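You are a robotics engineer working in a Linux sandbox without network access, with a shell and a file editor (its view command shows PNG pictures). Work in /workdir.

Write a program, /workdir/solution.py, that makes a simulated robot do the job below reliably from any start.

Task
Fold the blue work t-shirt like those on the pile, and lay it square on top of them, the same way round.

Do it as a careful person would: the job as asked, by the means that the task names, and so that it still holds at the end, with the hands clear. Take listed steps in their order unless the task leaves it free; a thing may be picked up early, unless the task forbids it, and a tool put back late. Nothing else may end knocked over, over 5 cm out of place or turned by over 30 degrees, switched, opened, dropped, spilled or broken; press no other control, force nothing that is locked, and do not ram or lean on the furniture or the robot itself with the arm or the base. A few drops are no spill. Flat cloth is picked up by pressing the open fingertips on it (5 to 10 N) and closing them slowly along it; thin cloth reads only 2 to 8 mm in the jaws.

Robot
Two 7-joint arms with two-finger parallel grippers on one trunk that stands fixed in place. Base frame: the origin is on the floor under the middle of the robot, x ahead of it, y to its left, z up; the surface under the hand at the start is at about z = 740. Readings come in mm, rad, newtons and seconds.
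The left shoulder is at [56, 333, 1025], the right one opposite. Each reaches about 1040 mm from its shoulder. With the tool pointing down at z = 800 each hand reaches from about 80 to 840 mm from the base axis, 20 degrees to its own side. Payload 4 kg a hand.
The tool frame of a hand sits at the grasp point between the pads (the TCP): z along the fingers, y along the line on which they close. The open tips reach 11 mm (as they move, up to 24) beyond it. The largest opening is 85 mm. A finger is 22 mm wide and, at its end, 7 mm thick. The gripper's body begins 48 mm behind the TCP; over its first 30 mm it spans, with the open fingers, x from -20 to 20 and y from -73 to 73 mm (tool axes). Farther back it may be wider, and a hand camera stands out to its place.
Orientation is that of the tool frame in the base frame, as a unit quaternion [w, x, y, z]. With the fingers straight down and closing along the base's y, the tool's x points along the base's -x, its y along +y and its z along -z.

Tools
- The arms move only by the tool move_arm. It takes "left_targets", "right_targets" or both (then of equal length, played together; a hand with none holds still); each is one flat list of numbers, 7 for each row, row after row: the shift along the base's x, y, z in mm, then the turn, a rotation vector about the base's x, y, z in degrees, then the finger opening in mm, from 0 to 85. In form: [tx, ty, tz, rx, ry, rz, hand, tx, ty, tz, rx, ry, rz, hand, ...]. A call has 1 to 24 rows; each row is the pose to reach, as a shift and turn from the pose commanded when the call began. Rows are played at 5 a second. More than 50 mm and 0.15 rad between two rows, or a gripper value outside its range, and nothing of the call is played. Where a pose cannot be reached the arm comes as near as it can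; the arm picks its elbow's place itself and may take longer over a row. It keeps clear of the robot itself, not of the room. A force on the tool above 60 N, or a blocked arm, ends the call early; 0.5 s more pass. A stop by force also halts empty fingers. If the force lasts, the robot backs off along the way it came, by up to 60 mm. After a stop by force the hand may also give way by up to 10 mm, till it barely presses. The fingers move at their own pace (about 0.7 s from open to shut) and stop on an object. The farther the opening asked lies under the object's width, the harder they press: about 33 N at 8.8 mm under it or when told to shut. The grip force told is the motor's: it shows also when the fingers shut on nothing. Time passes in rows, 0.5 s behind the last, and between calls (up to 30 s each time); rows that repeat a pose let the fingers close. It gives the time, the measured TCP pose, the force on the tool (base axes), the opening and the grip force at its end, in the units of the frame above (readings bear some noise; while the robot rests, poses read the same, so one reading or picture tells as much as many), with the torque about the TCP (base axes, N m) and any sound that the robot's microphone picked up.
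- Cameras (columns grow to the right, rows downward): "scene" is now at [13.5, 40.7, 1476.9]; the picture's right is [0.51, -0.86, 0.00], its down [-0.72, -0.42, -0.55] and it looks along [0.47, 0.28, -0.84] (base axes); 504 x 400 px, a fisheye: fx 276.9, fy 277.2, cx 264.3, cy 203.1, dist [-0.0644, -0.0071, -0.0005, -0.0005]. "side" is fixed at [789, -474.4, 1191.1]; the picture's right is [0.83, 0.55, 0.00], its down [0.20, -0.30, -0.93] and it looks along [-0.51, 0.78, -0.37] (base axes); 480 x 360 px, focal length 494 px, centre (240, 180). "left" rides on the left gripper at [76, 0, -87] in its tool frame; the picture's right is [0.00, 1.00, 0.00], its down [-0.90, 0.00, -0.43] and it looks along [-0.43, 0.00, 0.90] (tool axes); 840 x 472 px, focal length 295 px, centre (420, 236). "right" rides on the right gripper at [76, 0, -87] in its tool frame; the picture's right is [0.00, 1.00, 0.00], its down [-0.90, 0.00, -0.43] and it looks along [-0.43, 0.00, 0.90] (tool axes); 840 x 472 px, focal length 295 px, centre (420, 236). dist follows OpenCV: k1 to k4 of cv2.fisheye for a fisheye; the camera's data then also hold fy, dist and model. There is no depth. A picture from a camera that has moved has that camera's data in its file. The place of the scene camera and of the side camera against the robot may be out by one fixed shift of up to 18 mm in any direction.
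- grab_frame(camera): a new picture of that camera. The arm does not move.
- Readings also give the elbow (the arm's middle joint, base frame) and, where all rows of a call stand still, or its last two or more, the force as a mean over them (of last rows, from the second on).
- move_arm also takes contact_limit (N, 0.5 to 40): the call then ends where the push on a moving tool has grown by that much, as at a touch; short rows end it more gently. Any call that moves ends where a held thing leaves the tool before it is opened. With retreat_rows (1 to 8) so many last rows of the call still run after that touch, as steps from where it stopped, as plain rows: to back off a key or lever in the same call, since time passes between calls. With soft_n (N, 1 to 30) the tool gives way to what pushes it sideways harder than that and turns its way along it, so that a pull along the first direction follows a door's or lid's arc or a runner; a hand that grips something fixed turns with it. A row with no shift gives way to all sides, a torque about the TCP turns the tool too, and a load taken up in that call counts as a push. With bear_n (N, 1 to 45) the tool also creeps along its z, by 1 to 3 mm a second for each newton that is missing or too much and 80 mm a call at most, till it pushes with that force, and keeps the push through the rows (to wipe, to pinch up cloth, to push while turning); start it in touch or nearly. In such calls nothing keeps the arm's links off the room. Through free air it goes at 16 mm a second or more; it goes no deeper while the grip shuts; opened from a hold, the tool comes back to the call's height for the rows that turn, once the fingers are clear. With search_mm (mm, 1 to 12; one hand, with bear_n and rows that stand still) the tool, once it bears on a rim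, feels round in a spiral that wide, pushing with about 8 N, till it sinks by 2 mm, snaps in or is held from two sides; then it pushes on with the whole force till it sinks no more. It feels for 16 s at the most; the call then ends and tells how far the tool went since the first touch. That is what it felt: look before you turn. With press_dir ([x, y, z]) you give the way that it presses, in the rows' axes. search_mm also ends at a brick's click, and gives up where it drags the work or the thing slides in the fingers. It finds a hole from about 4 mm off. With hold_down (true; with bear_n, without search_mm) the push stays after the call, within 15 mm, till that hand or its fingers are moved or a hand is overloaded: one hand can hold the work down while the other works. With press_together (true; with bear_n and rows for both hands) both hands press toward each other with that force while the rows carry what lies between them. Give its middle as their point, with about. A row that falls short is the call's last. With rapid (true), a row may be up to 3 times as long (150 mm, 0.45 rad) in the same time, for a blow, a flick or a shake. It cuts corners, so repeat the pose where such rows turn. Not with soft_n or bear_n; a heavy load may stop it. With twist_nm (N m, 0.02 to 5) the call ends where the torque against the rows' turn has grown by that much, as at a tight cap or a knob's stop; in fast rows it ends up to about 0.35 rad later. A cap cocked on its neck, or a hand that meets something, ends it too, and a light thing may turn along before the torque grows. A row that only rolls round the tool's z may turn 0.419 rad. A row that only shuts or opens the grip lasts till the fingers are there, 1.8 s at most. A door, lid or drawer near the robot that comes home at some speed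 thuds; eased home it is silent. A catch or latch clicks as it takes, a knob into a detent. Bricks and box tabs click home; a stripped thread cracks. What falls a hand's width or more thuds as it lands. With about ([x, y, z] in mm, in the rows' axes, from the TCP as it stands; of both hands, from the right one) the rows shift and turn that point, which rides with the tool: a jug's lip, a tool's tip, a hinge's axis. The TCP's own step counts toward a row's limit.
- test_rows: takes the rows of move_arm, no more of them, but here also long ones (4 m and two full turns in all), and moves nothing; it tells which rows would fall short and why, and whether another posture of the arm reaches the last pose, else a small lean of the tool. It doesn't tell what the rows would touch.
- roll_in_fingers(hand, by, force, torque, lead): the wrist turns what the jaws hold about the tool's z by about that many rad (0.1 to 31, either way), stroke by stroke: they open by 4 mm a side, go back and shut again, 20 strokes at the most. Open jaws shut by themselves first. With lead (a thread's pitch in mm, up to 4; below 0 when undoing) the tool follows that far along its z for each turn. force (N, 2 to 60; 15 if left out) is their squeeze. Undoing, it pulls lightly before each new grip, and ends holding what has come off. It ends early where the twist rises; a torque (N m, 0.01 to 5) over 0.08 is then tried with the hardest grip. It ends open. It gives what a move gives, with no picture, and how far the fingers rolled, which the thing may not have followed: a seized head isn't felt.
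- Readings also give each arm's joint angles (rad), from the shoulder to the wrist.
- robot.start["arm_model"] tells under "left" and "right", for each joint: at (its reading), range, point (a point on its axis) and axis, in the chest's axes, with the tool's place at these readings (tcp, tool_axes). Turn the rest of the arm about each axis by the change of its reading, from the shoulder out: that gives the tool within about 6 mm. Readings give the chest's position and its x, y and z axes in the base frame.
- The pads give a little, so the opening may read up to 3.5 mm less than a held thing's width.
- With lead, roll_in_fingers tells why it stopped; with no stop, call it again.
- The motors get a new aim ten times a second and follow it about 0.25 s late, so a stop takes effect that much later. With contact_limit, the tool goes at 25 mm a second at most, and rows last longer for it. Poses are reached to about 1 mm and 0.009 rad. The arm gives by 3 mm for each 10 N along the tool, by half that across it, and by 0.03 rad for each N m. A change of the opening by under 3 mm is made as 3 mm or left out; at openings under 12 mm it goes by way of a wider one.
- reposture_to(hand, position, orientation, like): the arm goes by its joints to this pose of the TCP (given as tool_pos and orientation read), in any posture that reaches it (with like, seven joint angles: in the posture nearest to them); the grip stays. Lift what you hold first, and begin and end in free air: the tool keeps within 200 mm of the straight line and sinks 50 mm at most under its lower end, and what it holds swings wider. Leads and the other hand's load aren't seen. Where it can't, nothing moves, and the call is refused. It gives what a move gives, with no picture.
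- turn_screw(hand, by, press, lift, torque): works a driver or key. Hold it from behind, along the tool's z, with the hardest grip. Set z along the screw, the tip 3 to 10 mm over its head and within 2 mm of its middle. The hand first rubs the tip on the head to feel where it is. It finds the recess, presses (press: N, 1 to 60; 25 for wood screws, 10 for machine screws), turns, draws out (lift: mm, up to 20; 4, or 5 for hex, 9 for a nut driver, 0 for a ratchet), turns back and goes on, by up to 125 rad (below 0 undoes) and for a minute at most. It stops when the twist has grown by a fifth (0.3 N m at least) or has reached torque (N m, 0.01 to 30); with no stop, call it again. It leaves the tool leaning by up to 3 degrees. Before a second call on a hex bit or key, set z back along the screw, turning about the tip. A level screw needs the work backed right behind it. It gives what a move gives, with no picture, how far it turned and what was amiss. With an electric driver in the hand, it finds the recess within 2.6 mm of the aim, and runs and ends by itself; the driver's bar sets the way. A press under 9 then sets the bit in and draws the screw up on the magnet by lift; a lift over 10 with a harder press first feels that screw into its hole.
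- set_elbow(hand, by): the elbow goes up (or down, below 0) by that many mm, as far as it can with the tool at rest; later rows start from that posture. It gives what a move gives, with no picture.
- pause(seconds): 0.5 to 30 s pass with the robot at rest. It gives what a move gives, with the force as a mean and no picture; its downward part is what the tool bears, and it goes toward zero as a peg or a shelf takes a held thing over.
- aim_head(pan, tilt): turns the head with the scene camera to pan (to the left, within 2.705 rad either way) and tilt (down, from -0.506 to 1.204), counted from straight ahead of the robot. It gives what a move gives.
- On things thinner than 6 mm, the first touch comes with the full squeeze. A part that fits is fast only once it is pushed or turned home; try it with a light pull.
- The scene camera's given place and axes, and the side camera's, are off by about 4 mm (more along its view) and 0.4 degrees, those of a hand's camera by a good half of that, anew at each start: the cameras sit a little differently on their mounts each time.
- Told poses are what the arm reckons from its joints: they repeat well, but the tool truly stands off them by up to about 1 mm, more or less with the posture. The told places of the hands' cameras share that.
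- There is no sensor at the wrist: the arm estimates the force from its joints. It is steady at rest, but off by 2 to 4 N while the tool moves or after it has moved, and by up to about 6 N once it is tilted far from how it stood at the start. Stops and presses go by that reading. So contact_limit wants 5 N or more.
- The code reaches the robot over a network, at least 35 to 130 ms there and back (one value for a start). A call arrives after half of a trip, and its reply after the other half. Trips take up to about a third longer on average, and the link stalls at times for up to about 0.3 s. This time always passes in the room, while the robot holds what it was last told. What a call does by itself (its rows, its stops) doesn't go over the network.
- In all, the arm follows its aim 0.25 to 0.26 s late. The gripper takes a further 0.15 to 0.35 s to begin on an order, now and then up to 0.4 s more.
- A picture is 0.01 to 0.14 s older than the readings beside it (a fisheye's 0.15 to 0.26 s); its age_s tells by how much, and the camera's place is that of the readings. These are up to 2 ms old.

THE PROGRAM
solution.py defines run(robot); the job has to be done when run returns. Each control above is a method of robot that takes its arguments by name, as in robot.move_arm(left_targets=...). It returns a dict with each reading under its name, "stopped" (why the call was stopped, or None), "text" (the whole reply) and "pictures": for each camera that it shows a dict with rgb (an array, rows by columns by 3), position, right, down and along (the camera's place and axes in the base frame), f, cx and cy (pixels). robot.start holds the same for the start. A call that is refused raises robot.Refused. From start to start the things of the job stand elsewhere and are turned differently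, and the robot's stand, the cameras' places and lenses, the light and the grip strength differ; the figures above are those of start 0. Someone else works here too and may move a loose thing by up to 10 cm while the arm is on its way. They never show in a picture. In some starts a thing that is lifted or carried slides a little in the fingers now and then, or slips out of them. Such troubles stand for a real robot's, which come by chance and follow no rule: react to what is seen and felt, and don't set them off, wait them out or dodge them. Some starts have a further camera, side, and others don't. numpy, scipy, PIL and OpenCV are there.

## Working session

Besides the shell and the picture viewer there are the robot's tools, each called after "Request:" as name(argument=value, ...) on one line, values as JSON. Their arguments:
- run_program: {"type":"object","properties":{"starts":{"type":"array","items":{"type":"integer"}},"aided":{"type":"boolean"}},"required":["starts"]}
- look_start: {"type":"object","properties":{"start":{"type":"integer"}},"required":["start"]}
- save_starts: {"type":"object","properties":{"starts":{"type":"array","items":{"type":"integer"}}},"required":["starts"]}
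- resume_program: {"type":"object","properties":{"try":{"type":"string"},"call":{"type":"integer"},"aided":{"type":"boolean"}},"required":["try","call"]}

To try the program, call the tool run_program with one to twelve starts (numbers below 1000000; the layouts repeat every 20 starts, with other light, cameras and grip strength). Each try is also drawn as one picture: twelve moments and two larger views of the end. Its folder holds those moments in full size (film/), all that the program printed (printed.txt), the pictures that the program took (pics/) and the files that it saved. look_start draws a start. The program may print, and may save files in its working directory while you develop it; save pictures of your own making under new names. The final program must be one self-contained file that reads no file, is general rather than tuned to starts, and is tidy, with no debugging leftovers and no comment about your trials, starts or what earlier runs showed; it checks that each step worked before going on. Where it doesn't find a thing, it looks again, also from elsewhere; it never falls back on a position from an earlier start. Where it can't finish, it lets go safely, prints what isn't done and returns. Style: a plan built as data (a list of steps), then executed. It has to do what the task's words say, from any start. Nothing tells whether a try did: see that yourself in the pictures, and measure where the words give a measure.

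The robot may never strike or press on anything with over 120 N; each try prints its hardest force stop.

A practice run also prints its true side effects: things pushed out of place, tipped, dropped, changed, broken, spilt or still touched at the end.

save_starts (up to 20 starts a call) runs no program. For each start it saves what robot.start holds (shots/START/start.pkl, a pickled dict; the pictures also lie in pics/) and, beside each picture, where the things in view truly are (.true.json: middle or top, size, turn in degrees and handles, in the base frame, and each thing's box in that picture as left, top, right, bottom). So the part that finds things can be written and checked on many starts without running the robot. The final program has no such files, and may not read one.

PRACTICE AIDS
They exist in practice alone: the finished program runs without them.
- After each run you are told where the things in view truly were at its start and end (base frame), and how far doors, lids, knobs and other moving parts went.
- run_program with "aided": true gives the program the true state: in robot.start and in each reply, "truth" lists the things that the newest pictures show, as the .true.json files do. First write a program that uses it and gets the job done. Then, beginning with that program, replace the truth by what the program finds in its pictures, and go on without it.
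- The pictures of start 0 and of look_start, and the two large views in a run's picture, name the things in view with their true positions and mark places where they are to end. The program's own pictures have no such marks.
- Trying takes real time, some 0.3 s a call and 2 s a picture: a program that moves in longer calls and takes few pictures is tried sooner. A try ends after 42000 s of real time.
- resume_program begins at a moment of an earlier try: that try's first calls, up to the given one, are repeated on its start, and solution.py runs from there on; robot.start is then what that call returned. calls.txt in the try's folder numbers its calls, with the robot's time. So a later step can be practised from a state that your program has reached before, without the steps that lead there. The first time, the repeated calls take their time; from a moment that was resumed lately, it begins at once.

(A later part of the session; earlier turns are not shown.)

Request:
run_program(starts=[240,251,257,248,243,249,259,255,246,245,254,253])

```text
start 240: the program ran to its end; ended at 341 s after 162 calls; force stops 0; side effects: none; picture: runs/056_start240/film.png
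truly, at the start (base frame, mm): blue work t-shirt middle [571.0, 43.0, 777.0], its own corners (two of the hem, then the upper outer ends) [[466.0, 22.0, 742.0], [571.0, 77.0, 742.0], [502.0, 172.0, 741.0], [513.0, -3.0, 741.0]], the middle of its top edge [696.0, 124.0, 742.0], 14% lying open; folded blue t-shirt middle [481.0, -352.0, 769.0], turned -89.0 degrees; folded blue t-shirt middle [498.0, -347.0, 749.0], turned -91.0 degrees; brush pot middle [636.0, 495.0, 765.0], turned -90.0 degrees
truly, at the end (base frame, mm): blue work t-shirt middle [458.0, -356.0, 793.0], its own corners (two of the hem, then the upper outer ends) [[603.0, -301.0, 791.0], [612.0, -411.0, 792.0], [526.0, -412.0, 801.0], [542.0, -306.0, 789.0]], the middle of its top edge [634.0, -354.0, 781.0], 27% lying open; red towel middle [482.0, 597.0, 767.0], its own corners [[453.0, 618.0, 745.0], [409.0, 495.0, 745.0], [559.0, 553.0, 768.0], [577.0, 715.0, 741.0]], 25% lying open; steel tray middle [447.0, 587.0, 752.0], turned -90.0 degrees; pot funnel middle [620.0, 673.0, 762.0], turned -90.0 degrees; pot strainer middle [620.0, 591.0, 760.0], turned -90.0 degrees
step: find the pile, the shirt and the free table
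step: open the shirt by its sleeves
step: lay it out face down
step: fold in the sleeves
step: bring the hem on to the table
step: fold in the lower sides
step: draw the side seams straight
step: tuck in what sticks out
step: fold it in half
step: bring it to length
step: turn it round on the table
step: bring the pile within reach
step: lay the shirt on the pile
step: bring the collar to the middle
step: check how it lies
step: put the pile back in its place
done

start 251: the program ran to its end; ended at 337 s after 160 calls; force stops 0; side effects: none; picture: runs/056_start251/film.png
truly, at the start (base frame, mm): blue work t-shirt middle [570.0, 46.0, 777.0], its own corners (two of the hem, then the upper outer ends) [[464.0, 48.0, 742.0], [578.0, 79.0, 742.0], [531.0, 187.0, 741.0], [503.0, 13.0, 741.0]], the middle of its top edge [709.0, 98.0, 742.0], 14% lying open; folded blue t-shirt middle [481.0, -352.0, 769.0], turned -89.0 degrees; brush pot middle [636.0, 495.0, 765.0], turned -90.0 degrees; folded blue t-shirt middle [498.0, -347.0, 749.0], turned -91.0 degrees; pot brush middle [734.0, 505.0, 802.0], turned -90.0 degrees; red towel middle [482.0, 597.0, 767.0], its own corners [[453.0, 618.0, 745.0], [409.0, 495.0, 745.0], [559.0, 553.0, 768.0], [577.0, 715.0, 741.0]], 25% lying open; steel tray middle [447.0, 587.0, 752.0], turned -90.0 degrees; pot strainer middle [620.0, 591.0, 760.0], turned -90.0 degrees; brush block middle [734.0, 505.0, 753.0], turned -90.0 degrees; dust lid middle [708.0, 587.0, 750.0], turned -90.0 degrees; pot funnel middle [620.0, 673.0, 762.0], turned -90.0 degrees; brush pot leaflet middle [890.0, 522.0, 873.0], turned -90.0 degrees
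truly, at the end (base frame, mm): blue work t-shirt middle [457.0, -354.0, 793.0], its own corners (two of the hem, then the upper outer ends) [[589.0, -314.0, 791.0], [602.0, -421.0, 793.0], [530.0, -434.0, 807.0], [532.0, -317.0, 793.0]], the middle of its top edge [639.0, -357.0, 781.0], 28% lying open; red towel middle [482.0, 597.0, 767.0], its own corners [[453.0, 618.0, 745.0], [409.0, 495.0, 745.0], [559.0, 553.0, 768.0], [577.0, 715.0, 741.0]], 25% lying open; steel tray middle [447.0, 587.0, 752.0], turned -90.0 degrees; pot funnel middle [620.0, 673.0, 762.0], turned -90.0 degrees; pot strainer middle [620.0, 591.0, 760.0], turned -90.0 degrees
step: find the pile, the shirt and the free table
step: open the shirt by its sleeves
step: lay it out face down
step: fold in the sleeves
step: bring the hem on to the table
step: fold in the lower sides
step: draw the side seams straight
step: tuck in what sticks out
step: fold it in half
step: bring it to length
step: turn it round on the table
step: bring the pile within reach
step: lay the shirt on the pile
step: bring the collar to the middle
step: check how it lies
step: put the pile back in its place
done

start 257: the program ran to its end; ended at 361 s after 173 calls; force stops 0; side effects: none; picture: runs/056_start257/film.png
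truly, at the start (base frame, mm): blue work t-shirt middle [537.0, 92.0, 777.0], its own corners (two of the hem, then the upper outer ends) [[431.0, 79.0, 742.0], [541.0, 125.0, 742.0], [480.0, 226.0, 741.0], [475.0, 50.0, 741.0]], the middle of its top edge [668.0, 161.0, 742.0], 14% lying open; folded blue t-shirt middle [481.0, -352.0, 769.0], turned -89.0 degrees; folded blue t-shirt middle [498.0, -347.0, 749.0], turned -91.0 degrees; brush pot middle [636.0, 495.0, 765.0], turned -90.0 degrees; pot brush middle [734.0, 505.0, 802.0], turned -90.0 degrees; red towel middle [482.0, 597.0, 767.0], its own corners [[453.0, 618.0, 745.0], [409.0, 495.0, 745.0], [559.0, 553.0, 768.0], [577.0, 715.0, 741.0]], 25% lying open
truly, at the end (base frame, mm): blue work t-shirt middle [459.0, -352.0, 792.0], its own corners (two of the hem, then the upper outer ends) [[610.0, -303.0, 795.0], [609.0, -433.0, 783.0], [531.0, -432.0, 795.0], [537.0, -281.0, 796.0]], the middle of its top edge [639.0, -333.0, 781.0], 28% lying open; red towel middle [482.0, 597.0, 767.0], its own corners [[453.0, 618.0, 745.0], [409.0, 495.0, 745.0], [559.0, 553.0, 768.0], [577.0, 715.0, 741.0]], 25% lying open; steel tray middle [447.0, 587.0, 752.0], turned -90.0 degrees; pot funnel middle [620.0, 673.0, 762.0], turned -90.0 degrees; pot strainer middle [620.0, 591.0, 760.0], turned -90.0 degrees
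step: find the pile, the shirt and the free table
step: open the shirt by its sleeves
step: lay it out face down
step: fold in the sleeves
step: bring the hem on to the table
step: fold in the lower sides
step: draw the side seams straight
step: tuck in what sticks out
step: fold it in half
step: bring it to length
step: turn it round on the table
step: bring the pile within reach
step: lay the shirt on the pile
step: bring the collar to the middle
step: check how it lies
step: put the pile back in its place
done

start 248: the program ran to its end; ended at 457 s after 219 calls; force stops 0; side effects: none; picture: runs/056_start248/film.png
truly, at the start (base frame, mm): blue work t-shirt middle [604.0, 127.0, 777.0], its own corners (two of the hem, then the upper outer ends) [[511.0, 75.0, 742.0], [593.0, 160.0, 742.0], [498.0, 229.0, 741.0], [563.0, 65.0, 741.0]], the middle of its top edge [697.0, 243.0, 742.0], 14% lying open; folded blue t-shirt middle [481.0, -352.0, 769.0], turned -89.0 degrees; folded blue t-shirt middle [498.0, -347.0, 749.0], turned -91.0 degrees; brush pot middle [636.0, 495.0, 765.0], turned -90.0 degrees; red towel middle [483.0, 597.0, 767.0], its own corners [[453.0, 618.0, 745.0], [409.0, 495.0, 745.0], [559.0, 553.0, 768.0], [577.0, 714.0, 741.0]], 25% lying open
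truly, at the end (base frame, mm): blue work t-shirt middle [462.0, -350.0, 792.0], its own corners (two of the hem, then the upper outer ends) [[631.0, -291.0, 781.0], [597.0, -412.0, 792.0], [519.0, -408.0, 798.0], [520.0, -290.0, 798.0]], the middle of its top edge [637.0, -358.0, 781.0], 26% lying open; red towel middle [483.0, 597.0, 767.0], its own corners [[453.0, 618.0, 745.0], [409.0, 495.0, 745.0], [559.0, 553.0, 768.0], [577.0, 714.0, 741.0]], 25% lying open; steel tray middle [447.0, 587.0, 752.0], turned -90.0 degrees; pot funnel middle [620.0, 673.0, 762.0], turned -90.0 degrees; pot strainer middle [620.0, 591.0, 760.0], turned -90.0 degrees
step: find the pile, the shirt and the free table
step: open the shirt by its sleeves
step: lay it out face down
step: fold in the sleeves
step: bring the hem on to the table
step: fold in the lower sides
step: draw the side seams straight
step: tuck in what sticks out
step: fold it in half
step: bring it to length
step: turn it round on the table
step: bring the pile within reach
step: lay the shirt on the pile
step: bring the collar to the middle
step: check how it lies
step: put the pile back in its place
done

start 243: the program ran to its end; ended at 341 s after 167 calls; force stops 0; side effects: none; picture: runs/056_start243/film.png
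truly, at the start (base frame, mm): blue work t-shirt middle [559.0, -32.0, 777.0], its own corners (two of the hem, then the upper outer ends) [[462.0, -76.0, 742.0], [552.0, 1.0, 742.0], [463.0, 78.0, 741.0], [512.0, -90.0, 741.0]], the middle of its top edge [662.0, 74.0, 742.0], 14% lying open; folded blue t-shirt middle [481.0, -452.0, 769.0], turned -89.0 degrees; folded blue t-shirt middle [498.0, -447.0, 749.0], turned -91.0 degrees; brush pot middle [636.0, 395.0, 765.0], turned -90.0 degrees; pot brush middle [734.0, 405.0, 802.0], turned -90.0 degrees; red towel middle [482.0, 497.0, 767.0], its own corners [[453.0, 518.0, 745.0], [409.0, 395.0, 745.0], [559.0, 453.0, 768.0], [577.0, 615.0, 741.0]], 25% lying open; steel tray middle [447.0, 487.0, 752.0], turned -90.0 degrees; pot strainer middle [620.0, 491.0, 760.0], turned -90.0 degrees; brush block middle [734.0, 405.0, 753.0], turned -90.0 degrees
truly, at the end (base frame, mm): blue work t-shirt middle [458.0, -459.0, 793.0], its own corners (two of the hem, then the upper outer ends) [[605.0, -412.0, 786.0], [613.0, -512.0, 784.0], [520.0, -531.0, 796.0], [531.0, -427.0, 787.0]], the middle of its top edge [635.0, -458.0, 781.0], 27% lying open; red towel middle [482.0, 497.0, 767.0], its own corners [[453.0, 518.0, 745.0], [409.0, 395.0, 745.0], [559.0, 453.0, 768.0], [577.0, 615.0, 741.0]], 25% lying open; steel tray middle [447.0, 487.0, 752.0], turned -90.0 degrees; pot funnel middle [620.0, 573.0, 762.0], turned -90.0 degrees; pot strainer middle [620.0, 491.0, 760.0], turned -90.0 degrees
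step: find the pile, the shirt and the free table
step: open the shirt by its sleeves
step: lay it out face down
step: fold in the sleeves
step: bring the hem on to the table
step: fold in the lower sides
step: draw the side seams straight
step: tuck in what sticks out
step: fold it in half
step: bring it to length
step: turn it round on the table
step: bring the pile within reach
step: lay the shirt on the pile
step: bring the collar to the middle
step: check how it lies
step: put the pile back in its place
done

start 249: the program ran to its end; ended at 378 s after 189 calls; force stops 0; side effects: none; picture: runs/056_start249/film.png
truly, at the start (base frame, mm): blue work t-shirt middle [423.0, 28.0, 777.0], its own corners (two of the hem, then the upper outer ends) [[323.0, -9.0, 742.0], [418.0, 61.0, 742.0], [335.0, 144.0, 741.0], [373.0, -27.0, 741.0]], the middle of its top edge [534.0, 127.0, 742.0], 14% lying open; brush pot middle [536.0, 395.0, 765.0], turned -90.0 degrees; folded blue t-shirt middle [381.0, -452.0, 769.0], turned -89.0 degrees; pot brush middle [634.0, 405.0, 802.0], turned -90.0 degrees; folded blue t-shirt middle [398.0, -447.0, 749.0], turned -91.0 degrees
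truly, at the end (base frame, mm): blue work t-shirt middle [367.0, -453.0, 792.0], its own corners (two of the hem, then the upper outer ends) [[509.0, -403.0, 788.0], [519.0, -523.0, 788.0], [443.0, -514.0, 797.0], [441.0, -396.0, 788.0]], the middle of its top edge [545.0, -457.0, 781.0], 27% lying open; red towel middle [383.0, 497.0, 767.0], its own corners [[353.0, 518.0, 745.0], [309.0, 395.0, 745.0], [459.0, 453.0, 768.0], [477.0, 614.0, 741.0]], 25% lying open; pot funnel middle [520.0, 573.0, 762.0], turned -90.0 degrees; steel tray middle [347.0, 487.0, 752.0], turned -90.0 degrees; pot strainer middle [520.0, 491.0, 760.0], turned -90.0 degrees; pot brush middle [634.0, 405.0, 802.0], turned -90.0 degrees; dust lid middle [608.0, 487.0, 750.0], turned -90.0 degrees; brush pot middle [536.0, 395.0, 765.0], turned -90.0 degrees
step: find the pile, the shirt and the free table
step: open the shirt by its sleeves
step: lay it out face down
step: fold in the sleeves
step: bring the hem on to the table
step: fold in the lower sides
step: draw the side seams straight
step: tuck in what sticks out
step: fold it in half
step: bring it to length
step: turn it round on the table
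step: bring the pile within reach
step: lay the shirt on the pile
step: bring the collar to the middle
step: check how it lies
step: put the pile back in its place
done

start 259: the program ran to its end; ended at 393 s after 188 calls; force stops 0; side effects: none; picture: runs/056_start259/film.png
truly, at the start (base frame, mm): blue work t-shirt middle [469.0, -403.0, 777.0], its own corners (two of the hem, then the upper outer ends) [[364.0, -421.0, 742.0], [470.0, -369.0, 742.0], [404.0, -272.0, 741.0], [410.0, -448.0, 741.0]], the middle of its top edge [596.0, -325.0, 742.0], 14% lying open; red towel middle [382.0, 147.0, 767.0], its own corners [[353.0, 168.0, 745.0], [309.0, 45.0, 745.0], [459.0, 103.0, 768.0], [477.0, 265.0, 741.0]], 25% lying open; brush pot middle [536.0, 45.0, 765.0], turned -90.0 degrees; steel tray middle [347.0, 137.0, 752.0], turned -90.0 degrees; pot brush middle [634.0, 55.0, 802.0], turned -90.0 degrees; pot strainer middle [520.0, 141.0, 760.0], turned -90.0 degrees; brush block middle [634.0, 55.0, 753.0], turned -90.0 degrees; pot funnel middle [520.0, 223.0, 762.0], turned -90.0 degrees
truly, at the end (base frame, mm): blue work t-shirt middle [356.0, -788.0, 794.0], its own corners (two of the hem, then the upper outer ends) [[507.0, -714.0, 786.0], [521.0, -873.0, 784.0], [420.0, -860.0, 803.0], [417.0, -736.0, 784.0]], the middle of its top edge [528.0, -782.0, 781.0], 26% lying open
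step: find the pile, the shirt and the free table
step: open the shirt by its sleeves
step: lay it out face down
step: fold in the sleeves
step: bring the hem on to the table
step: fold in the lower sides
step: draw the side seams straight
step: tuck in what sticks out
step: fold it in half
step: bring it to length
step: turn it round on the table
step: bring the pile within reach
step: lay the shirt on the pile
step: bring the collar to the middle
step: check how it lies
step: put the pile back in its place
done

start 255: the program ran to its end; ended at 430 s after 200 calls; force stops 0; side effects: none; picture: runs/056_start255/film.png
truly, at the start (base frame, mm): blue work t-shirt middle [611.0, -512.0, 777.0], its own corners (two of the hem, then the upper outer ends) [[508.0, -539.0, 742.0], [610.0, -478.0, 742.0], [536.0, -387.0, 741.0], [556.0, -562.0, 741.0]], the middle of its top edge [732.0, -425.0, 742.0], 14% lying open; red towel middle [533.0, 47.0, 767.0], its own corners [[503.0, 68.0, 745.0], [459.0, -55.0, 745.0], [609.0, 3.0, 768.0], [627.0, 164.0, 741.0]], 25% lying open; steel tray middle [497.0, 37.0, 752.0], turned -90.0 degrees; brush pot middle [686.0, -55.0, 765.0], turned -90.0 degrees; pot strainer middle [670.0, 41.0, 760.0], turned -90.0 degrees; pot funnel middle [670.0, 123.0, 762.0], turned -90.0 degrees; pot brush middle [784.0, -45.0, 802.0], turned -90.0 degrees
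truly, at the end (base frame, mm): blue work t-shirt middle [518.0, -888.0, 793.0], its own corners (two of the hem, then the upper outer ends) [[672.0, -812.0, 781.0], [672.0, -1006.0, 786.0], [558.0, -973.0, 810.0], [590.0, -859.0, 797.0]], the middle of its top edge [689.0, -890.0, 781.0], 29% lying open
step: find the pile, the shirt and the free table
step: open the shirt by its sleeves
step: lay it out face down
step: fold in the sleeves
step: bring the hem on to the table
step: fold in the lower sides
step: draw the side seams straight
step: tuck in what sticks out
step: fold it in half
step: bring it to length
step: turn it round on the table
step: bring the pile within reach
step: lay the shirt on the pile
step: bring the collar to the middle
step: check how it lies
step: put the pile back in its place
done

start 246: the program ran to its end; ended at 467 s after 222 calls; force stops 0; side effects: none; picture: runs/056_start246/film.png
truly, at the start (base frame, mm): blue work t-shirt middle [579.0, -406.0, 777.0], its own corners (two of the hem, then the upper outer ends) [[477.0, -437.0, 742.0], [576.0, -372.0, 742.0], [498.0, -284.0, 741.0], [525.0, -458.0, 741.0]], the middle of its top edge [695.0, -314.0, 742.0], 14% lying open; pot brush middle [684.0, 55.0, 802.0], turned -90.0 degrees; brush pot middle [586.0, 45.0, 765.0], turned -90.0 degrees; brush block middle [684.0, 55.0, 753.0], turned -90.0 degrees; pot strainer middle [570.0, 141.0, 760.0], turned -90.0 degrees; red towel middle [432.0, 147.0, 767.0], its own corners [[403.0, 168.0, 745.0], [359.0, 45.0, 745.0], [509.0, 103.0, 768.0], [527.0, 265.0, 741.0]], 25% lying open; dust lid middle [658.0, 137.0, 750.0], turned -90.0 degrees; steel tray middle [397.0, 137.0, 752.0],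 turned -90.0 degrees; brush pot leaflet middle [841.0, 72.0, 873.0], turned -90.0 degrees; pot funnel middle [570.0, 223.0, 762.0], turned -90.0 degrees
truly, at the end (base frame, mm): blue work t-shirt middle [402.0, -804.0, 793.0], its own corners (two of the hem, then the upper outer ends) [[524.0, -759.0, 784.0], [538.0, -854.0, 789.0], [492.0, -890.0, 805.0], [461.0, -752.0, 796.0]], the middle of its top edge [583.0, -786.0, 781.0], 27% lying open
step: find the pile, the shirt and the free table
step: open the shirt by its sleeves
step: lay it out face down
step: fold in the sleeves
step: bring the hem on to the table
step: fold in the lower sides
step: draw the side seams straight
step: tuck in what sticks out
step: fold it in half
step: bring it to length
step: turn it round on the table
step: bring the pile within reach
step: lay the shirt on the pile
step: bring the collar to the middle
step: check how it lies
step: put the pile back in its place
done

start 245: the program ran to its end; ended at 383 s after 189 calls; force stops 0; side effects: none; picture: runs/056_start245/film.png
truly, at the start (base frame, mm): blue work t-shirt middle [483.0, 57.0, 777.0], its own corners (two of the hem, then the upper outer ends) [[392.0, 1.0, 742.0], [472.0, 88.0, 742.0], [374.0, 154.0, 741.0], [444.0, -7.0, 741.0]], the middle of its top edge [572.0, 175.0, 742.0], 14% lying open; folded blue t-shirt middle [381.0, -452.0, 769.0], turned -89.0 degrees; folded blue t-shirt middle [398.0, -447.0, 749.0], turned -91.0 degrees; brush pot middle [536.0, 395.0, 765.0], turned -90.0 degrees; pot brush middle [634.0, 405.0, 802.0], turned -90.0 degrees; red towel middle [382.0, 497.0, 767.0], its own corners [[353.0, 518.0, 745.0], [309.0, 395.0, 745.0], [459.0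, 453.0, 768.0], [477.0, 615.0, 741.0]], 25% lying open; brush block middle [634.0, 405.0, 753.0], turned -90.0 degrees; pot strainer middle [520.0, 491.0, 760.0], turned -90.0 degrees; steel tray middle [347.0, 487.0, 752.0], turned -90.0 degrees
truly, at the end (base frame, mm): blue work t-shirt middle [361.0, -453.0, 793.0], its own corners (two of the hem, then the upper outer ends) [[513.0, -387.0, 783.0], [496.0, -531.0, 795.0], [425.0, -529.0, 794.0], [450.0, -409.0, 791.0]], the middle of its top edge [534.0, -465.0, 781.0], 28% lying open; red towel middle [382.0, 497.0, 767.0], its own corners [[353.0, 518.0, 745.0], [309.0, 395.0, 745.0], [459.0, 453.0, 768.0], [477.0, 615.0, 741.0]], 25% lying open; pot funnel middle [520.0, 573.0, 762.0], turned -90.0 degrees; steel tray middle [347.0, 487.0, 752.0], turned -90.0 degrees; pot strainer middle [520.0, 491.0, 760.0], turned -90.0 degrees; pot brush middle [634.0, 405.0, 802.0], turned -90.0 degrees; dust lid middle [608.0, 487.0, 750.0], turned -90.0 degrees; brush pot middle [536.0, 395.0, 765.0], turned -90.0 degrees
step: find the pile, the shirt and the free table
step: open the shirt by its sleeves
step: lay it out face down
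step: fold in the sleeves
step: bring the hem on to the table
step: fold in the lower sides
step: draw the side seams straight
step: tuck in what sticks out
step: fold it in half
step: bring it to length
step: turn it round on the table
step: bring the pile within reach
step: lay the shirt on the pile
step: bring the collar to the middle
step: check how it lies
step: put the pile back in its place
done

start 254: the program ran to its end; ended at 376 s after 188 calls; force stops 0; side effects: none; picture: runs/056_start254/film.png
truly, at the start (base frame, mm): blue work t-shirt middle [448.0, 8.0, 777.0], its own corners (two of the hem, then the upper outer ends) [[342.0, 12.0, 742.0], [456.0, 41.0, 742.0], [411.0, 150.0, 741.0], [381.0, -23.0, 741.0]], the middle of its top edge [588.0, 57.0, 742.0], 15% lying open; brush pot middle [536.0, 395.0, 765.0], turned -90.0 degrees; pot brush middle [634.0, 405.0, 802.0], turned -90.0 degrees; folded blue t-shirt middle [381.0, -452.0, 769.0], turned -89.0 degrees; folded blue t-shirt middle [398.0, -447.0, 749.0], turned -91.0 degrees; brush block middle [634.0, 405.0, 753.0], turned -90.0 degrees
truly, at the end (base frame, mm): blue work t-shirt middle [351.0, -452.0, 793.0], its own corners (two of the hem, then the upper outer ends) [[475.0, -385.0, 786.0], [488.0, -533.0, 794.0], [397.0, -575.0, 797.0], [412.0, -375.0, 804.0]], the middle of its top edge [546.0, -439.0, 781.0], 29% lying open; red towel middle [382.0, 497.0, 767.0], its own corners [[353.0, 518.0, 745.0], [309.0, 395.0, 745.0], [459.0, 453.0, 768.0], [477.0, 615.0, 741.0]], 25% lying open; pot funnel middle [520.0, 573.0, 762.0], turned -90.0 degrees; steel tray middle [347.0, 487.0, 752.0], turned -90.0 degrees; pot strainer middle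 [520.0, 491.0, 760.0], turned -90.0 degrees; pot brush middle [634.0, 405.0, 802.0], turned -90.0 degrees; dust lid middle [608.0, 487.0, 750.0], turned -90.0 degrees; brush pot middle [536.0, 395.0, 765.0], turned -90.0 degrees
step: find the pile, the shirt and the free table
step: open the shirt by its sleeves
step: lay it out face down
step: fold in the sleeves
step: bring the hem on to the table
step: fold in the lower sides
step: draw the side seams straight
step: tuck in what sticks out
step: fold it in half
step: bring it to length
step: turn it round on the table
step: bring the pile within reach
step: lay the shirt on the pile
step: bring the collar to the middle
step: check how it lies
step: put the pile back in its place
done

start 253: the program ran to its end; ended at 385 s after 193 calls; force stops 0; side effects: none; picture: runs/056_start253/film.png
truly, at the start (base frame, mm): blue work t-shirt middle [595.0, 124.0, 777.0], its own corners (two of the hem, then the upper outer ends) [[521.0, 47.0, 742.0], [576.0, 152.0, 742.0], [465.0, 190.0, 741.0], [574.0, 52.0, 741.0]], the middle of its top edge [651.0, 261.0, 742.0], 14% lying open; folded blue t-shirt middle [481.0, -352.0, 769.0], turned -89.0 degrees; folded blue t-shirt middle [498.0, -347.0, 749.0], turned -91.0 degrees
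truly, at the end (base frame, mm): blue work t-shirt middle [464.0, -356.0, 792.0], its own corners (two of the hem, then the upper outer ends) [[607.0, -285.0, 791.0], [620.0, -411.0, 784.0], [542.0, -462.0, 795.0], [539.0, -324.0, 786.0]], the middle of its top edge [643.0, -357.0, 781.0], 29% lying open; red towel middle [483.0, 597.0, 767.0], its own corners [[453.0, 618.0, 745.0], [409.0, 495.0, 745.0], [559.0, 553.0, 768.0], [577.0, 714.0, 741.0]], 25% lying open; steel tray middle [447.0, 587.0, 752.0], turned -90.0 degrees; pot funnel middle [620.0, 673.0, 762.0], turned -90.0 degrees; pot strainer middle [620.0, 591.0, 760.0], turned -90.0 degrees
step: find the pile, the shirt and the free table
step: open the shirt by its sleeves
step: lay it out face down
step: fold in the sleeves
step: bring the hem on to the table
step: fold in the lower sides
step: draw the side seams straight
step: tuck in what sticks out
step: fold it in half
step: bring it to length
step: turn it round on the table
step: bring the pile within reach
step: lay the shirt on the pile
step: bring the collar to the middle
step: check how it lies
step: put the pile back in its place
done
```

```bash
cd /workdir; K="240 251 257 248 243 249 259 255 246 245 254 253"; A=$(for k in $K; do echo -n "056_$k "; done); C=4 W=450 python3 dev/place.py $A; python3 dev/neck.py $A; cat dev/place.py
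```

```text
056_240 pile 354x272 +1.1 end 360x264 | beyond: far -6 near +8 left -4 right +12 | near edge r/l +10/+6 | bar [-5. -9.] -2.4 
056_251 pile 357x274 +1.1 end 359x281 | beyond: far -0 near +6 left -2 right +14 | near edge r/l +3/+4 | bar [  2. -24.] -3.4 
056_257 pile 358x275 +1.1 end 367x282 | beyond: far +1 near +8 left -1 right +10 | near edge r/l +6/+2 | bar [0. 3.] +1.3 
056_248 pile 357x274 +1.0 end 349x267 | beyond: far -4 near -1 left -4 right -0 | near edge r/l +0/-6 | bar [ 1. -6.] -2.6 
056_243 pile 357x273 +1.1 end 358x268 | beyond: far -6 near +6 left -6 right +14 | near edge r/l +6/+2 | bar [ -2. -25.] -2.6 
056_249 pile 363x276 +2.1 end 361x269 | beyond: far -0 near -4 left -6 right +7 | near edge r/l +1/-9 | bar [  8. -29.] -1.2 
056_259 pile 358x274 +2.7 end 359x267 | beyond: far -2 near +2 left +7 right +4 | near edge r/l +0/+5 | bar [-3.  2.] -0.0 
056_255 pile 361x283 +1.0 end 353x301 | beyond: far -6 near -2 left +11 right +9 | near edge r/l -2/-3 | bar [  9. -27.] +0.2 
056_246 pile 359x271 +3.2 end 362x268 | beyond: far +3 near +6 left -3 right -2 | near edge r/l +2/+5 | bar [ 6. -7.] +2.2 
056_245 pile 360x274 +1.5 end 362x285 | beyond: far -2 near +6 left +4 right +10 | near edge r/l +6/+1 | bar [ -2. -19.] -4.1 
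056_254 pile 360x273 +1.9 end 370x291 | beyond: far +0 near +12 left +9 right +20 | near edge r/l +8/+8 | bar [6. 7.] -1.0 
056_253 pile 360x276 +1.1 end 358x296 | beyond: far +4 near -0 left +8 right +11 | near edge r/l -2/-2 | bar [ 5. -7.] -3.1 
056_240 pile +1.1 print u -23 v +2 span 186 n 1520 tilt -1.4 mid130 -1 est120 -1
056_251 pile +1.1 print u -17 v +2 span 188 n 1565 tilt -2.9 mid130 -3 est120 -4
056_257 pile +1.1 print u -19 v +15 span 192 n 1536 tilt +1.9 mid130 +19 est120 +19
056_248 pile +1.0 print u -17 v +6 span 192 n 1645 tilt -1.7 mid130 +3 est120 +2
056_243 pile +1.1 print u -22 v +4 span 186 n 1553 tilt -1.5 mid130 +1 est120 +1
056_249 pile +2.1 print u -12 v -2 span 190 n 1527 tilt -0.9 mid130 -3 est120 -4
056_259 pile +2.7 print u -22 v +8 span 192 n 1462 tilt +0.2 mid130 +7 est120 +9
056_255 pile +1.0 print u -12 v +8 span 192 n 1427 tilt -0.2 mid130 +6 est120 +8
056_246 pile +3.2 print u -15 v +9 span 187 n 1549 tilt +3.2 mid130 +16 est120 +16
056_245 pile +1.5 print u -24 v -3 span 188 n 1498 tilt -3.9 mid130 -9 est120 -11
056_254 pile +1.9 print u -16 v +21 span 190 n 1558 tilt -0.6 mid130 +18 est120 +19
056_253 pile +1.1 print u -13 v +7 span 190 n 1602 tilt -1.9 mid130 +2 est120 +3
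# usage: place.py RUN_k ... : the shirt on the pile, against the pile as seen just before
exec(open('/workdir/dev/collar3.py').read().split("if __name__=='__main__':\n  ims")[0])
import re
ims=[];lab=[]
def pile_of(P,z,T):
    v=TopView(P,z); low=TopView(P,749).cloth
    ms=[m for m in blobs(v.cloth&low,40000) if (v.logo&m).sum()>250]
    if not ms: return v,None
    return v,Shape(ms[0])
def bar(v,s):
    r,g,b=np.moveaxis(v.rgb,-1,0); m=blobs((s.depth>15)&(v.warmth>0.12)&v.logo,100)
    if not m: return np.zeros(2),0
    p=GRID[m[0]]; return p.mean(0),-np.degrees(np.arctan(np.polyfit(p[:,1],p[:,0],1)[0]))
for a in sys.argv[1:]:
    r,k=a.split('_'); k=int(k); dx,dy=OFF[k%20]; L=looks(r,k); T=Frame((481+dx,-352+dy),1)
    n=[int(x[0]) for x in L]; lefts=[int(f.split('/')[-1][:3]) for f in glob.glob(f'/workdir/runs/{r}_start{k}/pics/*_left.json')]
    j=next(i for i in range(len(L)) if n[i]>max(lefts))
    i=min((j-1,j-2),key=lambda i:abs(L[i][1][0]['position'][1]-L[j][1][0]['position'][1]))
    v0,s0=pile_of(L[i][1],769,T); v1,s1=pile_of(L[j][1],790,T)
    b0=s0.box(Frame(GRID[v0.logo&s0.mask].mean(0),0)); F=b0.frame; b1=s1.box(F)
    al=np.arange(-100,101,10.)
    def edges(s): return [s.reach(F.at(al),F.v),s.reach(F.at(al),-F.v),s.reach(F.at(0,al),-F.u)]
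    d=[y-x for x,y in zip(edges(s0),edges(s1))]; u0,w0=F.local(s0.points).T; u,w=F.local(s1.points).T
    (c0,a0),(c1,a1)=bar(v0,s0),bar(v1,s1)
    t=''
    if os.path.exists(f'/workdir/runs/{r}_start{k}/log.txt'):
        ls=[l for l in open(f'/workdir/runs/{r}_start{k}/log.txt') if '[lay_on_pile.carry' in l]
        t='lean '+'/'.join(re.findall(r'lean (\d+)',ls[-1]))+' w '+'/'.join(re.findall(r' w ([\d.]+)',ls[-1]))
    print(a,f'pile {b0.length:.0f}x{b0.width:.0f} {F.angle:+.1f} end {b1.length:.0f}x{b1.width:.0f} | beyond: far {u.max()-u0.max():+.0f} near {u0.min()-u.min():+.0f} left {w.max()-w0.max():+.0f} right {w0.min()-w.min():+.0f} | near edge r/l {d[2][:4].mean():+.0f}/{d[2][-4:].mean():+.0f} | bar',np.round(F.local(c1)-F.local(c0)),f'{a1-a0:+.1f}',t,flush=True)
    o=F.origin; c=Canvas(v1.rgb,o[0]-240,o[0]+240,o[1]-200,o[1]+200,0.8,0.7); c.mask(s0.mask); ims.append(c.im); lab.append(a)
mont(ims,'/workdir/v/m.png',min(len(ims),int(os.environ.get('C',6))),int(os.environ.get('W',330)),lab)
```

View /workdir/v/m.png

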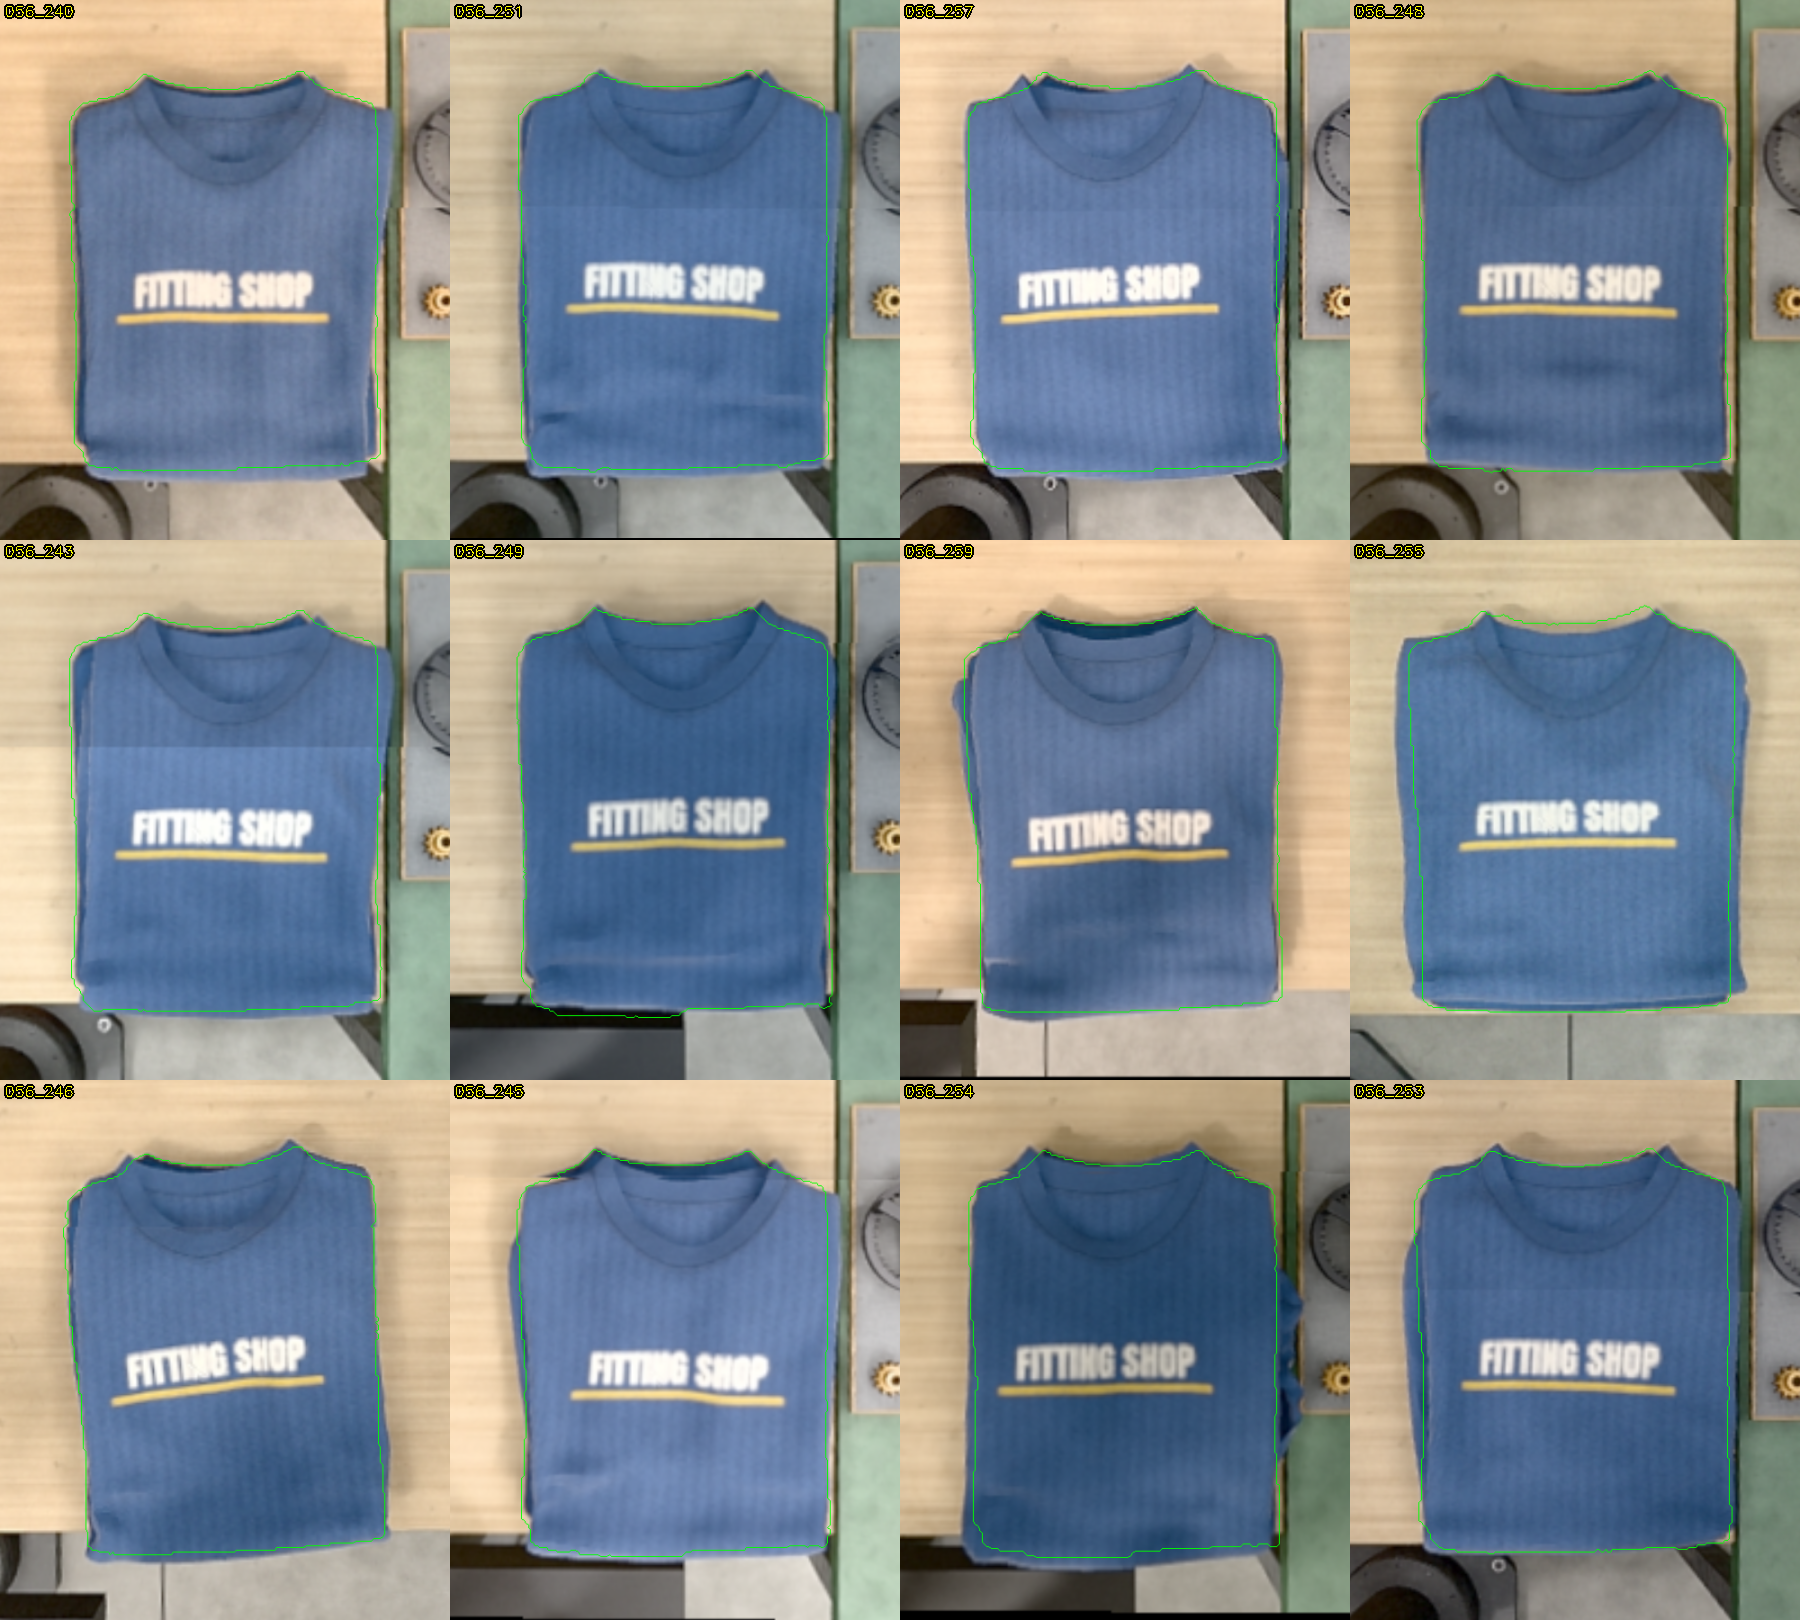

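```bash
cd /workdir; PAD=1 python3 dev/looks.py 056 6 320 254:4:16 255:4:16
```

```text
(no output)
```

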